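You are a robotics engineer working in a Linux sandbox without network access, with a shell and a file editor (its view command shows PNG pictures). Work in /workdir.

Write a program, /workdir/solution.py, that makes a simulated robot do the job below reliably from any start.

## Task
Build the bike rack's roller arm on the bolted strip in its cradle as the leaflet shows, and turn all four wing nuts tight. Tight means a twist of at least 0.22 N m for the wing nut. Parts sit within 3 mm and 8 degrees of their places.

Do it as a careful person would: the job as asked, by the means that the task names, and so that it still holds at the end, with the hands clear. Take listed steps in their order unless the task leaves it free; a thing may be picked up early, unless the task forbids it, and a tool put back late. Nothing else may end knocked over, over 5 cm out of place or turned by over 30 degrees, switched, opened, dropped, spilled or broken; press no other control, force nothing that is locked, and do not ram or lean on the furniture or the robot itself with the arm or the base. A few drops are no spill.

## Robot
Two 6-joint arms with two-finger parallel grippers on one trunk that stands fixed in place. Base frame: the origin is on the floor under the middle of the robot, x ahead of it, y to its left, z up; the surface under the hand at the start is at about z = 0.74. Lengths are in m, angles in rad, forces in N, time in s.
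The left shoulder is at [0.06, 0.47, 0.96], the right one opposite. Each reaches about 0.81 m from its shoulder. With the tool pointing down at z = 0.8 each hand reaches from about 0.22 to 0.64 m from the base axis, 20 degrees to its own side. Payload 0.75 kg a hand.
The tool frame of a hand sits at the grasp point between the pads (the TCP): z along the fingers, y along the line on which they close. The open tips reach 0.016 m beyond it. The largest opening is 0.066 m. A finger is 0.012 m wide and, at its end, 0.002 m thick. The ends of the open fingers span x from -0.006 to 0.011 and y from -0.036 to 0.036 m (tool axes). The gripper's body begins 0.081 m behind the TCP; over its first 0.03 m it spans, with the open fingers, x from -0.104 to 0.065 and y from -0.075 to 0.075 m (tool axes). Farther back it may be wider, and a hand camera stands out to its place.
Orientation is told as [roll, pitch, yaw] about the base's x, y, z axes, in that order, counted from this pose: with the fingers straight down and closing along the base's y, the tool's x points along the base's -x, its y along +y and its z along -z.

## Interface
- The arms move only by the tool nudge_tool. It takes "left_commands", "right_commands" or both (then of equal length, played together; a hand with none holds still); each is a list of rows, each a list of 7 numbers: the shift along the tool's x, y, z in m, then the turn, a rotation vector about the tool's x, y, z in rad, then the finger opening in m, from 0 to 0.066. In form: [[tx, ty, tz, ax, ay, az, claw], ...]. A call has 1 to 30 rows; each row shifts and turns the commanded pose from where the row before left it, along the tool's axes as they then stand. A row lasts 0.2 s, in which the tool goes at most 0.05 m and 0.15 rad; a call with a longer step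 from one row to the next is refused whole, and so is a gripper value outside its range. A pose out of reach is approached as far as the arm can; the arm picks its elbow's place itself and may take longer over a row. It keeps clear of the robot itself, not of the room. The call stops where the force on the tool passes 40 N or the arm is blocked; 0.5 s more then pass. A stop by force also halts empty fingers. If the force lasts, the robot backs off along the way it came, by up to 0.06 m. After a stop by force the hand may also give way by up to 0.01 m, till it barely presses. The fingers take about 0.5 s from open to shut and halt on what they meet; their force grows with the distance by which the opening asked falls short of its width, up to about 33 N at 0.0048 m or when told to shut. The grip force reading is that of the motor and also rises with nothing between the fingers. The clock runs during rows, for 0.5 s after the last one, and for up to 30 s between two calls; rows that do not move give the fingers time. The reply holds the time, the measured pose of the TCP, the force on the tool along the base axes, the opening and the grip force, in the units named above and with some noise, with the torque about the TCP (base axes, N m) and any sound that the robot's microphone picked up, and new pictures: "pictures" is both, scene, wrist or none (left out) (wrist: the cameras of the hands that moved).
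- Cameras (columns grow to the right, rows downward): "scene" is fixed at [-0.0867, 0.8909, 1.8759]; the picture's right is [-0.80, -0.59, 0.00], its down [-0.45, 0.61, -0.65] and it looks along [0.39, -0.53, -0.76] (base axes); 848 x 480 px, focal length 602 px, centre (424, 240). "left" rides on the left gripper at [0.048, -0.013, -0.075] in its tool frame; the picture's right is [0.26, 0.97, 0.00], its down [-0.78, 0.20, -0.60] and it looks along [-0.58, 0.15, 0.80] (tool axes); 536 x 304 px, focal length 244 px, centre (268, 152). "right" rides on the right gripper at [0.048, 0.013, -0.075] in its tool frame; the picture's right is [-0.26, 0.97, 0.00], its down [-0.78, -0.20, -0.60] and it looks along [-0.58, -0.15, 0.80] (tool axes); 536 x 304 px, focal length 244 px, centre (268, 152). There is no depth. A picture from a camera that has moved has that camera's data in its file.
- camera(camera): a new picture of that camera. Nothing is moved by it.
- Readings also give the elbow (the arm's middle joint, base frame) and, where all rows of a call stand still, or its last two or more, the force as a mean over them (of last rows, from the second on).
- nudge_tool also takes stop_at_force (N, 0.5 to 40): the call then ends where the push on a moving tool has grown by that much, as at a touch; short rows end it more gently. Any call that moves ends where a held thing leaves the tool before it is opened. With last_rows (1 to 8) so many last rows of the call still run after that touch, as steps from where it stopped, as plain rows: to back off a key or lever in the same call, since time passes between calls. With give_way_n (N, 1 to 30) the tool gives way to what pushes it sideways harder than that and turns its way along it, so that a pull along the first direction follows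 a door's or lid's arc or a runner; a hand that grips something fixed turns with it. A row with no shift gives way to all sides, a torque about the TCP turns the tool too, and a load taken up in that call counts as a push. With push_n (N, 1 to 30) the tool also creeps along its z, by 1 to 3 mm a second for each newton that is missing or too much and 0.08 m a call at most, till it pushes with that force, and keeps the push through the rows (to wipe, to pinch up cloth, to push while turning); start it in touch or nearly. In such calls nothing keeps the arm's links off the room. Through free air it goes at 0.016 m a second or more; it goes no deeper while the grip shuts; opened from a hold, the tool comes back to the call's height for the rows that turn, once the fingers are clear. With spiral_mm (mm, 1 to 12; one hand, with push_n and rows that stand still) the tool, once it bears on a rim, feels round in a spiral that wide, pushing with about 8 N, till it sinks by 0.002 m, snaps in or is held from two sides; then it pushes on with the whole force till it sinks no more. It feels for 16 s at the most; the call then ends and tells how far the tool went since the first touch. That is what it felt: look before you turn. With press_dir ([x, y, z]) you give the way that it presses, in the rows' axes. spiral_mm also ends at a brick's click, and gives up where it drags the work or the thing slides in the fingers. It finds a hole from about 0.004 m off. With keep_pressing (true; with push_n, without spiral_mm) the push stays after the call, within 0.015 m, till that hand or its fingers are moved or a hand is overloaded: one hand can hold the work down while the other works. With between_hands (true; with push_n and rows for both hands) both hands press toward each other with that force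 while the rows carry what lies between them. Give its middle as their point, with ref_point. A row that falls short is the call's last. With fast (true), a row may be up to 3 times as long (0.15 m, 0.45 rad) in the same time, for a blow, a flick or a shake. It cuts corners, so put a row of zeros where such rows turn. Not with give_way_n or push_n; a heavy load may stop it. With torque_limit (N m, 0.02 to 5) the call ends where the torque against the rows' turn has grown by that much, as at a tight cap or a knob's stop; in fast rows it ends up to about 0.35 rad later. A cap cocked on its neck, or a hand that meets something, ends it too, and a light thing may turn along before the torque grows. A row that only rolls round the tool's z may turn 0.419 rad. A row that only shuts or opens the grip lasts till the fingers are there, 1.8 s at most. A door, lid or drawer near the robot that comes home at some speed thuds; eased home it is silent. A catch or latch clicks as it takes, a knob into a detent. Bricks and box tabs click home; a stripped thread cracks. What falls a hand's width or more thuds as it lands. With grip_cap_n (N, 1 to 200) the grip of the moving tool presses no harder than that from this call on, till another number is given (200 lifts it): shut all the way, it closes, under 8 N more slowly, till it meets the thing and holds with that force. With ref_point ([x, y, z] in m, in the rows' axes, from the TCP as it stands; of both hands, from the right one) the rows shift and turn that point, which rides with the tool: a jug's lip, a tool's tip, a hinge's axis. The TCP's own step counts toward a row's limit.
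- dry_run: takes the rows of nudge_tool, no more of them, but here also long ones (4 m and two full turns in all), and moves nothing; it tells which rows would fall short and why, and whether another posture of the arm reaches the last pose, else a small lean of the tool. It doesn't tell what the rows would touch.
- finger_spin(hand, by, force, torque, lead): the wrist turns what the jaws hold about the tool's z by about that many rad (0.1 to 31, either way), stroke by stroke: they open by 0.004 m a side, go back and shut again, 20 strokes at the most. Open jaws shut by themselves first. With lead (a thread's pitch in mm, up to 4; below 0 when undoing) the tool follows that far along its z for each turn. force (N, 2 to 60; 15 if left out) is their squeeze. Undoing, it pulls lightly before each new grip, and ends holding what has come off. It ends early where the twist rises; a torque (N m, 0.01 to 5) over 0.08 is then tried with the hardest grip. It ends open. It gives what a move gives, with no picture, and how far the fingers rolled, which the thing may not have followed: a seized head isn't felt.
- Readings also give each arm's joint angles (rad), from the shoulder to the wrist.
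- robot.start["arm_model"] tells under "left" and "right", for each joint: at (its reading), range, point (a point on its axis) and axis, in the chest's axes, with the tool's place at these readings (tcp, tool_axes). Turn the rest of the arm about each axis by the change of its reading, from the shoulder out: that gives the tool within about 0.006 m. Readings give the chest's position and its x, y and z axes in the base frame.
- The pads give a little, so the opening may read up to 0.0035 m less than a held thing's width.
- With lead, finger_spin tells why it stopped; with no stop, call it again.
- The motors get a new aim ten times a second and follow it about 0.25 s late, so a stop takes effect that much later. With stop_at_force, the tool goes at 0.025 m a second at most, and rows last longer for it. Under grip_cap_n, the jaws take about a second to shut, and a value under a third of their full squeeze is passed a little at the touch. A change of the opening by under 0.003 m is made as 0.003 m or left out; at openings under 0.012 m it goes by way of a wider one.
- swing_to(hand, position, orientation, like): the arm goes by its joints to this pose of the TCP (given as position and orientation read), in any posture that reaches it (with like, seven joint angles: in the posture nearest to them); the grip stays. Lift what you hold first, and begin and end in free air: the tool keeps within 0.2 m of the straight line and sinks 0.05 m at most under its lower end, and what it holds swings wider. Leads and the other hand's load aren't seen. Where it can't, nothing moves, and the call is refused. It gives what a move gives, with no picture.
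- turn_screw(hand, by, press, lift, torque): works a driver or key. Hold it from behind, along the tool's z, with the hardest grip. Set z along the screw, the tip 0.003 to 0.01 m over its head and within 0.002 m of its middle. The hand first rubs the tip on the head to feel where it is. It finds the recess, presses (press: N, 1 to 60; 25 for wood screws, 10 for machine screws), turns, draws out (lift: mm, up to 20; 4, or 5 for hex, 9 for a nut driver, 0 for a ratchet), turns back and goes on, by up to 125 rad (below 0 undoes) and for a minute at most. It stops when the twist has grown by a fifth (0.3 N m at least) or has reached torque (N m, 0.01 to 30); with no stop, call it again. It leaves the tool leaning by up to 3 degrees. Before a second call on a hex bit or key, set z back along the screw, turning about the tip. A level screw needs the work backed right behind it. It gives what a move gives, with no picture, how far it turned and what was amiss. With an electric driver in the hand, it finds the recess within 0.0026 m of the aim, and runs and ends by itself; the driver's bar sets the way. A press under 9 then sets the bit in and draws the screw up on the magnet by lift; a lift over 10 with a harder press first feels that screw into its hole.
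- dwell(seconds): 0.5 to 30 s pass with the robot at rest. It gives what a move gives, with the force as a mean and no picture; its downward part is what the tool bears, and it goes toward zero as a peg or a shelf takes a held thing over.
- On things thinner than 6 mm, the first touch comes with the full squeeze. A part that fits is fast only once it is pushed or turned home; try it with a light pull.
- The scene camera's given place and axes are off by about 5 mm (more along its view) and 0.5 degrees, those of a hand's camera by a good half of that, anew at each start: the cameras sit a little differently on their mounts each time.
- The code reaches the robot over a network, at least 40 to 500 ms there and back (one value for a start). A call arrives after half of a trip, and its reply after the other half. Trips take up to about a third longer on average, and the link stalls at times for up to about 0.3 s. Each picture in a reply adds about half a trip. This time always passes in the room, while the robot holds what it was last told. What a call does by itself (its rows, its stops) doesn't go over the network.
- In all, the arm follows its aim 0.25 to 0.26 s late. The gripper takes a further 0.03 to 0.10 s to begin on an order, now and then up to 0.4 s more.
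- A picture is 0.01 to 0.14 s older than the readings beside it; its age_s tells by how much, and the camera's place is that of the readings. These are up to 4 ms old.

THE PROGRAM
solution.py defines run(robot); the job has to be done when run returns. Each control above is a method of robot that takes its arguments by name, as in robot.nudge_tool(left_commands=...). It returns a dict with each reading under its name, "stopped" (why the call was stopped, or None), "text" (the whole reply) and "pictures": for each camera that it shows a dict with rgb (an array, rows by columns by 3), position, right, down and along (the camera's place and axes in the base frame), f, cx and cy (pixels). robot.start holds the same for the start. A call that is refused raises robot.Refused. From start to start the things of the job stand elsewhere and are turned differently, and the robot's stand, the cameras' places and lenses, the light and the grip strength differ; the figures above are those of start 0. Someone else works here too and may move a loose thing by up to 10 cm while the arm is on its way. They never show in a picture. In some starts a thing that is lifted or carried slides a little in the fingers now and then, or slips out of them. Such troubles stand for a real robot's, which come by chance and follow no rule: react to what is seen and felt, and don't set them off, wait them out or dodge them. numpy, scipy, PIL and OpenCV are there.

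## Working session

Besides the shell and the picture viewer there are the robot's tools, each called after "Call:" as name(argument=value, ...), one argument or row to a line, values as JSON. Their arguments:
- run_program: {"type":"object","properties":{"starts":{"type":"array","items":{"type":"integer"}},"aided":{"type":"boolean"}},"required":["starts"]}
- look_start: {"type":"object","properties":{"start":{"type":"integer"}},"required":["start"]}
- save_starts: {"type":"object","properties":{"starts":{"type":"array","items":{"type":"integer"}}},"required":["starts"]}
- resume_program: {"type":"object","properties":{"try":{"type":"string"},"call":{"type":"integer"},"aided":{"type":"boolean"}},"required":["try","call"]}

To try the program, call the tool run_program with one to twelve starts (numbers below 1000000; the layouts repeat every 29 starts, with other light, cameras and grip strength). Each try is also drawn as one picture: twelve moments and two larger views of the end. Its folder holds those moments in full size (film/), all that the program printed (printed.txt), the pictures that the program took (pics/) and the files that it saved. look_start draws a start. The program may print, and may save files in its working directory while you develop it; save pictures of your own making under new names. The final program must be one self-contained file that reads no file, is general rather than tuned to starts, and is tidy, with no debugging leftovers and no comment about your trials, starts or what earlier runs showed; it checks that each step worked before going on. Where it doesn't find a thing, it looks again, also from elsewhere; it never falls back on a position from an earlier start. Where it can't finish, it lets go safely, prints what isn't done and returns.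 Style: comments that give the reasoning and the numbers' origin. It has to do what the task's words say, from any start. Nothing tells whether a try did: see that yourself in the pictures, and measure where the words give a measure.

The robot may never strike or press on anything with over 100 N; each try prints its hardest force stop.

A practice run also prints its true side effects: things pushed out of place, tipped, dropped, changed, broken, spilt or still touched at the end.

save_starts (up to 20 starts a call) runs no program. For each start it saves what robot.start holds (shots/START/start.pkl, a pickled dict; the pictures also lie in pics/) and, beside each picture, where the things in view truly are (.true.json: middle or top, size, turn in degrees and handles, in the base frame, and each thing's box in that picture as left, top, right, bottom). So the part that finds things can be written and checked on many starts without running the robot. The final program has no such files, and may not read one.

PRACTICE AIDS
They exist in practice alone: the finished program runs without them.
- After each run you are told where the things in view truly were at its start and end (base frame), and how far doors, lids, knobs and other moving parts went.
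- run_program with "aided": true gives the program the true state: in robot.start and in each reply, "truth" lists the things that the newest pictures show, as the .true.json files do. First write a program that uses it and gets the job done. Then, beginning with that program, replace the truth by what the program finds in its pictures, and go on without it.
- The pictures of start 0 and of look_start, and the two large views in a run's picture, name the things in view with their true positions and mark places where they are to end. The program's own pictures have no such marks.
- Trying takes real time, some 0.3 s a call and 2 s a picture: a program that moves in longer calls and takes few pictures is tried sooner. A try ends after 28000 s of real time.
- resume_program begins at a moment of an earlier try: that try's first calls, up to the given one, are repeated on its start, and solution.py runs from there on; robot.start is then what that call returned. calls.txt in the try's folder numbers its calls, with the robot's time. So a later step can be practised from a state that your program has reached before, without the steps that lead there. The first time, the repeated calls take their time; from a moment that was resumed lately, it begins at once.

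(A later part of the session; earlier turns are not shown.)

View /workdir/pics/v.png

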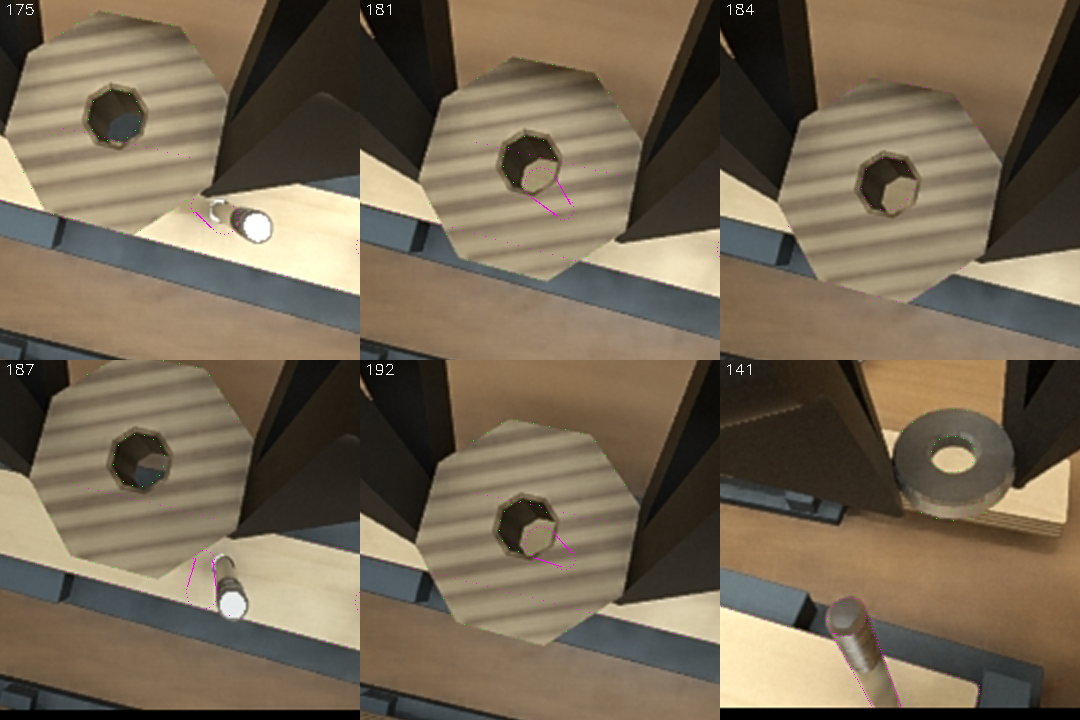

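```bash
cd /workdir; ls; wc -l src/*.py exp/*.py; cat b.sh; cat src/01_base.py src/02_solid.py
```

```text
__pycache__
b.sh
bak
cache
d.py
dev.py
exp
mont.py
off.py
par.sh
pics
runs
shots
solution.py
src
start0
t10.py
t11.py
t12.py
t13.py
t14.py
t15.py
t16.py
t17.py
t18.py
t19.py
t20.py
t21.py
t22.py
t23.py
t24.py
t25.py
t26.py
t27.py
t28.py
t29.py
t30.py
t31.py
t32.py
t33.py
t34.py
t35.py
t36.py
t37.py
t38.py
t39.py
t40.py
t41.py
t42.py
t43.py
t44.py
t45.py
t46.py
t47.py
t48.py
t8.py
t9.py
   122 src/01_base.py
   113 src/02_solid.py
   256 src/03_arm.py
   125 src/04_view.py
   281 src/05_bench.py
   106 src/06_fit.py
    84 src/07_parts.py
   146 src/08_world.py
   267 src/09_plan.py
   206 src/10_find.py
   407 src/11_work.py
   159 src/12_strip.py
   149 src/13_nuts.py
    51 src/14_run.py
    40 exp/base.py
    25 exp/common.py
    86 exp/common_old.py
    26 exp/e1.py
    11 exp/e10.py
     7 exp/e11.py
    11 exp/e12.py
     3 exp/e13.py
    11 exp/e14.py
     7 exp/e15.py
    17 exp/e16.py
    22 exp/e2.py
    25 exp/e3.py
    11 exp/e4.py
    18 exp/e5.py
    12 exp/e6.py
    18 exp/e7.py
     6 exp/e8.py
    16 exp/e9.py
     1 exp/full.py
    30 exp/log.py
  2875 total
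#!/bin/bash
cat src/*.py exp/log.py exp/common.py exp/$1.py > solution.py && python3 -m py_compile solution.py && echo built $1
"""Builds the bike rack's roller arm on the bolted strip and tightens its four wing nuts."""
import functools

import cv2
import numpy as np
from scipy.optimize import least_squares, minimize
from scipy.spatial import ConvexHull
from scipy.spatial.transform import Rotation

UP = np.array([0.0, 0.0, 1.0])
TOOL_DOWN = np.diag([-1.0, 1.0, -1.0])      # the tool's axes at zero roll, pitch and yaw
OPEN = 0.066
EMPTY = 0.0008                              # shut fingers read less than this with nothing between them


class Trouble(Exception):
    """A step did not work; the text says what was seen or felt."""


# ---------------------------------------------------------------- geometry

def norm(v):
    return np.linalg.norm(v, axis=-1)


def unit(v):
    v = np.asarray(v, float)
    return v / (norm(v)[..., None] + 1e-12)


def dot(a, b):
    return (np.asarray(a) * b).sum(-1)


def angle_between(a, b):
    return np.arccos(np.clip(dot(unit(a), unit(b)), -1, 1))


def wrap(angle, period=2 * np.pi):
    return (angle + period / 2) % period - period / 2


def heading(angle):
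    """The level unit vector(s) at this angle from the base's x."""
    angle = np.asarray(angle, float)
    return np.stack([np.cos(angle), np.sin(angle), 0 * angle], -1)


def turn(vector):
    """Rotation matrices from rotation vectors."""
    vector = np.array(vector, float)
    return Rotation.from_rotvec(vector.reshape(-1, 3)).as_matrix().reshape(vector.shape + (3,))


def turn_vector(matrix):
    return Rotation.from_matrix(matrix.reshape(-1, 3, 3)).as_rotvec().reshape(matrix.shape[:-1])


def about(axis, angle):
    """Rotation matrices about the x (0), y (1) or z (2) axis."""
    angle = np.asarray(angle, float)
    i, j = (axis + 1) % 3, (axis + 2) % 3
    m = np.zeros(angle.shape + (3, 3))
    m[..., axis, axis] = 1
    m[..., i, i] = m[..., j, j] = np.cos(angle)
    m[..., j, i] = np.sin(angle)
    m[..., i, j] = -np.sin(angle)
    return m


def axes(z, y):
    """Right-handed axes with this z, and y as near to the given one as can be."""
    z = unit(z)
    x = unit(np.cross(y, z))
    return np.stack(np.broadcast_arrays(x, np.cross(z, x), z), -1)


def apply(matrix, vector):
    return (matrix @ np.asarray(vector, float)[..., None])[..., 0]


class Pose:
    """A place p and axes R (columns); both may carry leading array dimensions."""

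    def __init__(self, p=(0.0, 0.0, 0.0), R=np.eye(3)):
        self.p, self.R = np.array(p, float), np.array(R, float)

    def __matmul__(self, other):
        return Pose(self.p + apply(self.R, other.p), self.R @ other.R)

    def __getitem__(self, index):
        shape = np.broadcast_shapes(self.p.shape[:-1], self.R.shape[:-2])
        return Pose(np.broadcast_to(self.p, shape + (3,))[index], np.broadcast_to(self.R, shape + (3, 3))[index])

    def inv(self):
        back = np.swapaxes(self.R, -1, -2)
        return Pose(-apply(back, self.p), back)

    def out(self, points):
        """Points given in this pose's axes, told in the parent's."""
        points = np.asarray(points, float)
        return points @ np.swapaxes(self.R, -1, -2) + (self.p[..., None, :] if self.p.ndim > 1 else self.p)

    def into(self, points):
        return (np.asarray(points, float) - self.p) @ self.R

    def shifted(self, shift):
        return Pose(self.p + shift, self.R)

    def turned(self, vector, pivot=None):
        """Turned by a rotation vector of the parent's axes about a point (its own place if none)."""
        pivot = self.p if pivot is None else np.asarray(pivot, float)
        matrix = turn(vector)
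        return Pose(pivot + apply(matrix, self.p - pivot), matrix @ self.R)

    def toward(self, other, share):
        share = np.asarray(share, float)[..., None]
        return Pose(self.p + share * (other.p - self.p), turn(share * turn_vector(other.R @ self.R.T)) @ self.R)

    @property
    def z(self):
        return self.R[..., 2]


# ---------------------------------------------------------------- shapes

class Solid:
    """A convex body: its faces' planes (outward normal and offset) and its edges."""

    def __init__(self, corners):
        self.corners = np.array(corners, float)
        hull = ConvexHull(self.corners)
        self.planes, face = np.unique(np.round(hull.equations, 6) + 0.0, axis=0, return_inverse=True)
        face = face.ravel()
        own, skipped = np.nonzero(face[:, None] < face[hull.neighbors])
        self.edges = self.corners[np.c_[hull.simplices[own, (skipped + 1) % 3], hull.simplices[own, (skipped + 2) % 3]]]
        self.edge_normals = self.planes[np.c_[face[own], face[hull.neighbors[own, skipped]]], :3]

    def gap(self, points):
        """The distance of points from the body (a little too small off its edges; below 0 inside)."""
        return (points @ self.planes[:, :3].T + self.planes[:, 3]).max(-1)

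    def hides(self, eye, points):
        """Whether the body lies between the eye and each point."""
        start = self.planes[:, :3] @ eye + self.planes[:, 3]
        closing = (eye - points) @ self.planes[:, :3].T
        share = start / np.where(closing == 0, 1e-12, closing)
        return np.where(closing >= 0, share, 0).max(1) < np.where(closing < 0, share, 1).min(1).clip(None, 1)

    def along_edges(self, spacing):
        """Points along all edges, with each one's edge."""
        counts = np.maximum(np.round(norm(self.edges[:, 1] - self.edges[:, 0]) / spacing), 1).astype(int)
        edge = np.repeat(np.arange(len(counts)), counts)
        share = np.concatenate([(np.arange(n) + 0.5) / n for n in counts])[:, None]
        return self.edges[edge, 0] * (1 - share) + self.edges[edge, 1] * share, edge

    def skin(self, spacing):
        """Points all over the surface."""
        low, high = self.corners.min(0), self.corners.max(0)
        grid = np.stack(np.meshgrid(*[np.linspace(a, b, int((b - a) / spacing) + 2) for a, b in zip(low, high)]), -1).reshape(-1, 3)
        depth = grid @ self.planes[:, :3].T + self.planes[:, 3]
        on_faces = grid - depth.max(1, keepdims=True) * self.planes[depth.argmax(1), :3]
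        on_faces = on_faces[(np.abs(depth.max(1)) < spacing / 2) & (self.gap(on_faces) < 1e-5)]
        points = np.vstack([self.corners, self.along_edges(spacing)[0], on_faces])
        return points[np.unique(np.round(points / (0.7 * spacing)), axis=0, return_index=True)[1]]




def box(x, y, z):
    """A box from its three ranges."""
    return Solid([[a, b, c] for a in x for b in y for c in z])


def prism(radius, foot, top, sides=24, at=(0.0, 0.0)):
    """An upright prism. With many sides it stands for a cylinder; otherwise `radius` is that of its flats."""
    ring = heading((np.arange(sides) + 0.5) * 2 * np.pi / sides) * radius / np.cos(np.pi / sides) ** (1 if sides < 12 else 0.5)
    return Solid(np.vstack([ring + [*at, foot], ring + [*at, top]]))


class Shape:
    """Convex solids, and the mouths of holes (middle, radius, +1 facing up or -1 down), with points on all their edges."""

    def __init__(self, solids, holes=(), spacing=0.002, within=np.inf):
        self.solids, rows = list(solids), []
        for solid, step in zip(solids, np.broadcast_to(spacing, len(solids))):
            points, edge = solid.along_edges(step)
            rows.append(np.dstack([points, unit(solid.edges[edge, 1] - solid.edges[edge, 0]),
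                                   solid.edge_normals[edge, 0], solid.edge_normals[edge, 1]]))
        ring = heading(np.arange(16) * np.pi / 8)
        for middle, radius, facing in holes:
            rows.append(np.dstack([middle + radius * ring, np.cross(UP, ring)] + 2 * [0 * ring + facing * UP]))
        rows = np.vstack(rows)
        self.points, self.along, self.normal_a, self.normal_b = np.moveaxis(rows[norm(rows[..., 0]) < within], -1, 0)
        cosine = dot(self.normal_a, self.normal_b)
        self.hole = cosine > 0.9999
        self.sharp = self.hole | (cosine < 0.5)
        self.corners = np.vstack([solid.corners for solid in self.solids])
        self.radius = norm(self.corners).max()

    def contour(self, eye):
        """The edge points that show from an eye: outlines, and sharp edges between two faces in view."""
        sight = unit(eye - self.points)
        a, b = dot(sight, self.normal_a), dot(sight, self.normal_b)
        shown = np.flatnonzero(((a > 0) != (b > 0)) | (self.sharp & (np.minimum(a, b) > 0.15)))
        if len(self.solids) > 1:
            lifted = self.points[shown] + 0.0002 * (self.normal_a + self.normal_b)[shown]
            shown = shown[~np.any([solid.hides(eye, lifted) for solid in self.solids], 0)]
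        return shown


class Body:
    """A shape at a pose."""

    def __init__(self, shape, pose):
        self.shape, self.pose = shape, pose

    def hides(self, eye, points):
        eye, points = self.pose.into(eye), self.pose.into(points)
        ray = unit(points - eye)
        if len(points) == 0 or norm(np.cross(ray, eye)).min() > self.shape.radius:
            return np.zeros(len(points), bool)
        return np.any([solid.hides(eye, points) for solid in self.shape.solids], 0)

    def gap(self, points, cap):
        """Distances of points from the body, up to a cap."""
        gap = np.full(len(points), float(cap))
        corners = self.pose.out(self.shape.corners)
        near = np.flatnonzero(points[:, 2] < corners[:, 2].max() + cap)
        near = near[((points[near] > corners.min(0) - cap) & (points[near] < corners.max(0) + cap)).all(1)]
        local = self.pose.into(points[near])
        for solid in self.shape.solids if len(near) else ():
            gap[near] = np.minimum(gap[near], solid.gap(local))
        return gap
```

```bash
cd /workdir; cat src/03_arm.py src/04_view.py
```

```text
# ---------------------------------------------------------------- the arms

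LINK_TO_TOOL = np.array([[0.0, 0, 1], [0, 1, 0], [-1, 0, 0]])
# Joints: azimuth, shoulder, elbow, forearm roll, wrist pitch, spin. Plans keep inside these limits:
# the arm model's ranges less a margin, the elbow short of straight, the wrist off its singular pose.
JOINT_LOW = np.array([-2.0, -1.1, 0.52, -2.2, 0.25, -2.85])
JOINT_HIGH = np.array([2.0, 1.17, 2.85, 2.2, 2.1, 2.85])
# A joint stands still until its motor's torque passes its friction. FRICTION (N m) is a little less
# than that torque as the readings show it; the shoulder's grows with the wrist's reach (N m per m,
# sinking and rising). GIVE (rad per N m) is the lag of a joint behind its aim.
FRICTION = np.array([0.2, 0.0, 0.7, 0.06, 0.15, 0.025])
SHOULDER_FRICTION = (2.0, 4.3)
GIVE = np.array([0.004, 0.007, 0.004, 0.02, 0.012, 0.035])
# What the motors' readings don't show, with its expected size: joint offsets (6), sag of shoulder,
# elbow, forearm roll and wrist per metre of lever (4), the shoulder's place (3), and the camera's
# turn (3) and shift (3) on its mount.
ERROR_SIZE = np.array([0.03, 0.03, 0.03, 0.07, 0.07, 0.08, 0.02, 0.02, 0.08, 0.08,
                       0.002, 0.001, 0.005, 0.005, 0.005, 0.005, 0.0022, 0.0018, 0.003])


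def joint_room(q):
    return np.minimum(q - JOINT_LOW, JOINT_HIGH - q).min(-1)


class Arm:
    """One arm: its kinematics, its latest readings, and moves to true (calibrated) tool poses."""

    def __init__(self, robot, side):
        self.robot, self.side = robot, side
        self.sign = 1 if side == "left" else -1
        model = robot.start["arm_model"][side]
        point = np.array(model["point"])
        self.shoulder = point[1] + robot.start["chest position"]
        upper = point[3] - point[1]
        self.upper, self.fore = norm(upper), norm(point[5] - point[3])
        self.hand = norm(model["tcp"] - point[5])
        self.bend = np.arctan2(np.copysign(norm(upper[:2]), upper[0]), upper[2]) - model["at"][1]
        self.error = np.zeros(len(ERROR_SIZE))
        self.opening = OPEN
        self.held = None                # the part in the fingers, with its pose in the tool's axes
        self.read(robot.start)
        self.mount = self.reading.inv() @ camera_pose(robot.start["pictures"][side])

    def chain(self, q):
        """The tool's pose, and each joint's axis and a point on it."""
        azimuth, lift, elbow, roll, pitch, spin = np.moveaxis(q, -1, 0)
        base = about(2, azimuth)
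        fore = base @ about(1, lift + elbow - np.pi / 2)
        rolled = fore @ about(0, roll)
        hand = rolled @ about(1, pitch)
        mid = self.shoulder + self.upper * (base @ about(1, lift + self.bend))[..., 2]
        wrist = mid + self.fore * fore[..., 0]
        tool = Pose(wrist + self.hand * hand[..., 0], hand @ about(0, spin) @ LINK_TO_TOOL)
        top = 0 * mid + self.shoulder
        return (tool, np.stack([base[..., 2], base[..., 1], base[..., 1], fore[..., 0], rolled[..., 1], hand[..., 0]], -2),
                np.stack([top, top, mid, wrist, wrist, wrist], -2))

    def forward(self, q):
        return self.chain(q)[0]

    def inverse(self, pose):
        """Joint angles with the elbow up; a pose out of reach gives a straight elbow."""
        w = pose.p - self.hand * pose.z - self.shoulder
        far, azimuth = norm(w), np.arctan2(w[..., 1], w[..., 0])
        fold = np.arccos(np.clip((far ** 2 - self.upper ** 2 - self.fore ** 2) / (2 * self.upper * self.fore), -1, 1))
        lift = (np.arctan2(norm(w[..., :2]), w[..., 2]) - self.bend
                - np.arctan2(self.fore * np.sin(fold), self.upper + self.fore * np.cos(fold)))
        elbow = fold + self.bend
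        fore = about(2, azimuth) @ about(1, lift + elbow - np.pi / 2)
        m = np.swapaxes(fore, -1, -2) @ pose.R @ LINK_TO_TOOL.T
        return np.stack([azimuth, lift, elbow, np.arctan2(m[..., 1, 0], -m[..., 2, 0]),
                         np.arccos(np.clip(m[..., 0, 0], -1, 1)), np.arctan2(m[..., 0, 1], m[..., 0, 2])], -1)

    def joint_error(self, q, error):
        tool, axis, point = self.chain(q)
        # The weight of the hand acts about 0.12 m behind the TCP.
        lever = dot(np.cross((tool.p - 0.12 * tool.z)[..., None, :] - point, -UP), axis)
        sag = lever[..., 1:5] * error[..., 6:10]
        return error[..., :6] + np.pad(sag, [(0, 0)] * (sag.ndim - 1) + [(1, 1)])

    def true_pose(self, q, error=None):
        """Where the tool really is when the motors read q."""
        error = self.error if error is None else error
        return self.forward(q + self.joint_error(q, error)).shifted(error[..., 10:13])

    def true_mount(self, error=None):
        error = self.error if error is None else error
        return Pose(self.mount.p + error[..., 16:19], self.mount.R @ turn(error[..., 13:16]))

    def motors_for(self, pose):
        q = self.inverse(pose.shifted(-self.error[10:13]))
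        return q - self.joint_error(q, self.error)

    def room(self, pose):
        """How far (rad) the nearest joint is inside its limits at this pose; below 0: out of reach."""
        return joint_room(self.inverse(pose) - self.error[:6])

    def read(self, reply):
        get = lambda name: np.array(reply[f"{self.side}_{name}"], float)
        self.reply = reply
        self.reading = Pose(get("position"), Rotation.from_euler("xyz", get("orientation")).as_matrix() @ TOOL_DOWN)
        self.q = self.inverse(self.reading)
        self.force, self.torque = get("force"), get("wrist_torque")
        self.width, self.squeeze = float(get("width")), float(get("grasp_force"))
        return reply

    @property
    def pose(self):
        return self.true_pose(self.q)

    def motor_torques(self):
        """The torque left in each motor beyond the weight: the force reading belongs to the three
        joints that carry the wrist, the torque reading to the wrist's own."""
        _, axis, point = self.chain(self.q)
        return np.r_[np.cross(axis[:3], point[3] - point[:3]) @ self.force, axis[3:] @ self.torque]

    def aims(self, path):
        """Aims for a path of motor angles: each joint is led by what its friction takes up."""
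        held, lead, last, out = self.motor_torques(), np.zeros(6), self.q, []
        for q in path:
            way, friction = np.sign(q - last), FRICTION.copy()
            reach = norm(self.chain(q)[2][3, :2] - self.shoulder[:2])
            friction[1] = reach * SHOULDER_FRICTION[int(way[1] < 0)]
            moves = np.abs(q - last) > 0.001
            lead = np.where(moves, way * GIVE * np.maximum(friction + way * held, 0), lead)
            last = np.where(moves, q, last)
            out.append(q + lead)
        return self.forward(np.array(out))

    def rows_to(self, aims):
        rows, last = [], self.reading
        for k in range(len(aims.p)):
            step = last.inv() @ aims[k]
            count = int(max(norm(step.p) / 0.048, norm(turn_vector(step.R)) / 0.145)) + 1
            for i in range(count):
                small = Pose().toward(step, i / count).inv() @ Pose().toward(step, (i + 1) / count)
                rows.append([*small.p, *turn_vector(small.R), self.opening])
            last = aims[k]
        return rows

    def still(self, count):
        return [[0.0] * 6 + [self.opening]] * count

    def send(self, rows, **options):
        return play({self: rows}, **options)

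    def joint_path(self, start, end):
        dense = self.forward(start + np.linspace(0, 1, 11)[:, None] * (end - start))
        span = max(norm(np.diff(dense.p, axis=0)).max() / 0.04,
                   norm(turn_vector(dense.R[1:] @ np.swapaxes(dense.R[:-1], 1, 2))).max() / 0.13)
        count = int(10 * span) + 1
        return start + np.arange(1, count + 1)[:, None] / count * (end - start)

    def follow(self, path):
        self.send(self.rows_to(self.aims(path)))

    def swing(self, goal):
        """A move straight in the joints, which never runs into a joint's limit on the way."""
        self.follow(self.joint_path(self.q, self.motors_for(goal)))


def play(rows, may_stop=False, **options):
    """Plays each arm's rows, 30 to a call. A stop is trouble unless it is expected; then it is told."""
    count = max(map(len, rows.values()))
    for k in range(0, count, 30):
        commands = {arm.side + "_commands": np.array(own + arm.still(count - len(own)))[k:k + 30].tolist() for arm, own in rows.items()}
        reply = next(iter(rows)).robot.nudge_tool(**commands, **options)
        for arm in rows:
            arm.read(reply)
        for arm in rows:
            if arm.held and arm.opening == 0 and arm.width < EMPTY:
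                raise Trouble(f"the {arm.held.kind.name} has slipped out of the {arm.side} hand")
        if reply["stopped"] and not may_stop:
            raise Trouble(f"a move was stopped: {reply['stopped']}")
        if reply["stopped"]:
            break
    return reply["stopped"]


class Hands:
    """Fine moves of one hand, or of both with one thing between them. Goals are lists of poses, one for each hand."""

    def __init__(self, *arms):
        self.arms = arms

    @property
    def poses(self):
        return [arm.pose for arm in self.arms]

    def grip(self, opening):
        for arm in self.arms:
            arm.opening = float(opening)
        play({arm: arm.still(1) for arm in self.arms})

    def tied(self, goals, turn_too=False):
        """Two hands on one thing can't change their distance or turn on their own, and must not keep trying to."""
        if len(self.arms) == 1 or self.arms[0].held is None:
            return goals
        (a, b), apart = self.poses, goals[0].p - goals[1].p
        stretch = (norm(apart) - norm(a.p - b.p)) * unit(apart) / 2
        return [Pose(goal.p + way * stretch, goal.R if turn_too else pose.R) for goal, pose, way in zip(goals, (a, b), (-1, 1))]

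    def follow(self, paths):
        play({arm: arm.rows_to(arm.aims(arm.motors_for(path))) for arm, path in zip(self.arms, paths)})

    def line(self, goals, step=0.025):
        """A straight move, `step` metres to a row."""
        pairs = list(zip(self.poses, self.tied(goals, turn_too=True)))
        count = 1 + int(max(max(norm(goal.p - here.p) / step, norm(turn_vector(goal.R @ here.R.T)) / 0.11) for here, goal in pairs))
        self.follow([here.toward(goal, np.arange(1, count + 1) / count) for here, goal in pairs])

    def shift(self, shift, step=0.025):
        self.line([pose.shifted(shift) for pose in self.poses], step)

    def creep(self, goals, ways):
        """Comes up to the goals along `ways` in ever shorter steps, each of which also corrects the error across. It never
        goes back: joints that keep their direction follow within 0.6 mm, whereas one that reverses lags by millimetres."""
        ways = np.broadcast_to(ways, (len(goals), 3))
        for _ in range(5):
            aims = self.tied(goals)
            ahead = dot([aim.p - pose.p for aim, pose in zip(aims, self.poses)], ways).max()
            if ahead < 0.0015:
                break
            self.line([aim.shifted(-way * (0.4 * ahead if ahead > 0.005 else 0)) for aim, way in zip(aims, ways)], 0.008)

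    def press(self, distance, starts=None, step=0.002):
        """Sinks in one slow stroke, from the start poses if they are given, and tells how far each hand fell short.
        The soft arm presses with about 0.6 N for each millimetre of that."""
        starts = self.tied(starts or self.poses)
        drops = np.linspace(0, distance, int(distance / step) + 2)[1:, None] * UP
        self.follow([start.shifted(-drops) for start in starts])
        return np.array([pose.p[2] - start.p[2] + distance for pose, start in zip(self.poses, starts)])

    def touch_down(self):
        """Feels for the table up to 3 mm below, and eases off again so that the fingers can close without dragging.
        In free air, the joints' friction reads as up to 5 N."""
        for _ in range(2):
            if self.arms[0].force[2] < 7:
                self.press(0.0015)
        if self.arms[0].force[2] >= 7:
            self.shift(0.0008 * UP)

    def lower(self, distance):
        """Sinks in several strokes, until it is there or held up."""
        starts, count = self.poses, int(distance / 0.016) + 1
        for k in range(count):
            short = self.press(distance / count, [start.shifted(-k * distance / count * UP) for start in starts], 0.006)
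            if short.max() > 0.005:
                break
        return short + (count - 1 - k) * distance / count


def camera_pose(picture):
    return Pose(picture["position"], axes(picture["along"], picture["down"]))


# ---------------------------------------------------------------- pictures

def finger_hulls(width):
    """Two convex bodies for each finger (blade and knuckle) in the tool's axes, as the hand camera shows them."""
    blade = [[0.008, 0.0, 0.016], [-0.0016, 0.0, 0.016], [0.008, 0.0028, 0.016], [-0.0016, 0.0028, 0.016],
             [0.019, 0.006, -0.04], [0.019, 0.028, -0.04], [0.019, 0.009, -0.07], [0.019, 0.028, -0.07],
             [-0.033, 0.009, -0.07], [-0.033, 0.03, -0.07]]
    ring = np.arange(12) * np.pi / 6
    knuckle = [[0.0145 + 0.0122 * np.cos(a), y, -0.05 + 0.0122 * np.sin(a)] for a in ring for y in (0.007, 0.033)]
    knuckle += [[0.018, 0.007, -0.08], [0.018, 0.033, -0.08]]
    return [(np.array(body) + [0, width / 2, 0]) * [1, side, 1] for side in (1, -1) for body in (blade, knuckle)]


def fingertip_lines(width):
    """Points on the three straight edges that outline each fingertip in the hand camera (tool axes, measured
    in pictures), with the outward normals and the edges' directions."""
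    near, far = np.array([0.008, width / 2, 0.0157]), np.array([-0.0016, width / 2, 0.0157])
    lines = [(near, far - near, (0.2, 0.8), [0, -0.5, 1]),
             (far, [-0.36, 0.1, -1], (0.002, 0.02), [-1, -1, 0]),
             (near + [0, 0.0028, 0], [0.2, 0.446, -1], (0.002, 0.015), [1, 1, 0])]
    rows = np.array([[start + share * np.array(way), normal, unit(way)]
                     for start, way, span, normal in lines for share in np.linspace(*span, 8)])
    return np.moveaxis(np.vstack([rows, rows * [1, -1, 1]]), 1, 0)


def sample(image, uv, outside=0.0):
    """An image's values between its pixels."""
    uv = np.asarray(uv, np.float32)
    flat = uv.reshape(-1, 2)
    rows = -(-len(flat) // 1024)
    grid = np.full((max(rows, 1) * 1024, 2), -9, np.float32)
    grid[:len(flat)] = np.clip(flat, -9, 9999)
    got = cv2.remap(image, grid.reshape(-1, 1024, 2), None, cv2.INTER_LINEAR,
                    borderMode=cv2.BORDER_CONSTANT, borderValue=(outside,) * 4)
    return got.reshape((-1,) + image.shape[2:])[:len(flat)].reshape(uv.shape[:-1] + image.shape[2:])


def blur(image, sigma):
    return cv2.GaussianBlur(image.astype(np.float32), (0, 0), sigma)


def ramp(x, low, high):
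    return np.clip((x - low) / (high - low), 0, 1)


def grown(mask, pixels):
    size = 2 * pixels + 1
    return cv2.dilate(mask.astype(np.uint8), cv2.getStructuringElement(cv2.MORPH_ELLIPSE, (size, size))) > 0


class View:
    """A hand camera's picture with the arm's readings beside it."""

    def __init__(self, arm, picture):
        self.arm, self.width = arm, arm.width
        self.q = arm.inverse(camera_pose(picture) @ arm.mount.inv())
        self.rgb = np.asarray(picture["rgb"])[..., :3]
        self.f = picture["f"]
        self.centre = np.array([picture["cx"], picture["cy"]]) - 0.5
        self.play = np.zeros(6)         # this picture's own small turn and shift of the tool (joint play)
        self.update()
        self.free = self.fingerless()
        self.smooth = blur(self.rgb, 0.7)
        self.blue, self.green, self.light = self.tints()

    def update(self):
        self.tool = self.arm.true_pose(self.q).turned(self.play[:3]).shifted(self.play[3:])
        self.camera = self.tool @ self.arm.true_mount()

    def project(self, points, camera=None):
        local = (camera or self.camera).into(points)
        return self.centre + self.f * local[..., :2] / np.maximum(local[..., 2:], 1e-4)

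    def rays(self, uv):
        uv = np.asarray(uv, float)
        return np.concatenate([(uv - self.centre) / self.f, np.ones(uv.shape[:-1] + (1,))], -1) @ self.camera.R.T

    def at_height(self, uv, z):
        ray = self.rays(uv)
        return self.camera.p + ray * (z - self.camera.p[2]) / np.minimum(ray[..., 2:], -1e-3)

    def outline(self, points):
        """The mask of a convex body."""
        mask = np.zeros(self.rgb.shape[:2], np.uint8)
        points = np.asarray(points)
        points = points[self.camera.into(points)[:, 2] > 0.004]
        if len(points) > 2:
            hull = cv2.convexHull(np.round(np.clip(self.project(points), -9e3, 9e3) * 8).astype(np.int32))
            cv2.fillConvexPoly(mask, hull, 1, cv2.LINE_8, 3)
        return mask > 0

    def covers(self, body):
        return np.any([self.outline(body.pose.out(solid.corners)) for solid in body.shape.solids], 0)

    def fingerless(self):
        """1 where no finger can be in the way; the margin covers the camera's play on its mount."""
        fingers = np.any([self.outline(self.tool.out(hull)) for hull in finger_hulls(self.width)], 0)
        dark = blur(self.rgb[..., 1], 1.0) < 0.45 * np.median(self.rgb[..., 1][~fingers])
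        return (~grown(grown(fingers, 2) | (grown(fingers, 12) & dark), 2)).astype(np.float32)

    def tints(self):
        """Log colour ratios against the table's wood, which takes out exposure and colour cast."""
        log = np.log(blur(self.rgb, 0.8) + 3)
        blue, green, light = log[..., 2] - log[..., 0], log[..., 1] - log[..., 0], log[..., 1]
        wood = (self.free > 0) & (blue > -1.3) & (blue < -0.45) & (green > -0.5) & (light > 3.5)
        if wood.sum() < 200:
            wood = self.free > 0
        wood &= blue < np.percentile(blue[wood], 25) + 0.15
        blue, green, light = (x - np.median(x[wood]) for x in (blue, green, light))
        # Along the table's own grain and shading, green rises by 0.42 of blue.
        return blue, green - 0.42 * blue, light

    def slate(self):
        return ramp(self.blue, 0.45, 0.75) * ramp(-self.light, -0.35, -0.15)

    def pale(self):
        return ramp(self.light, 0.22, 0.4) * ramp(self.blue, 0.14, 0.27) * ramp(-self.blue, -0.72, -0.6)


def look(arm):
    """A picture with the arm at rest."""
    arm.send(arm.still(1), pictures="wrist")
    return View(arm, arm.reply["pictures"][arm.side])
```

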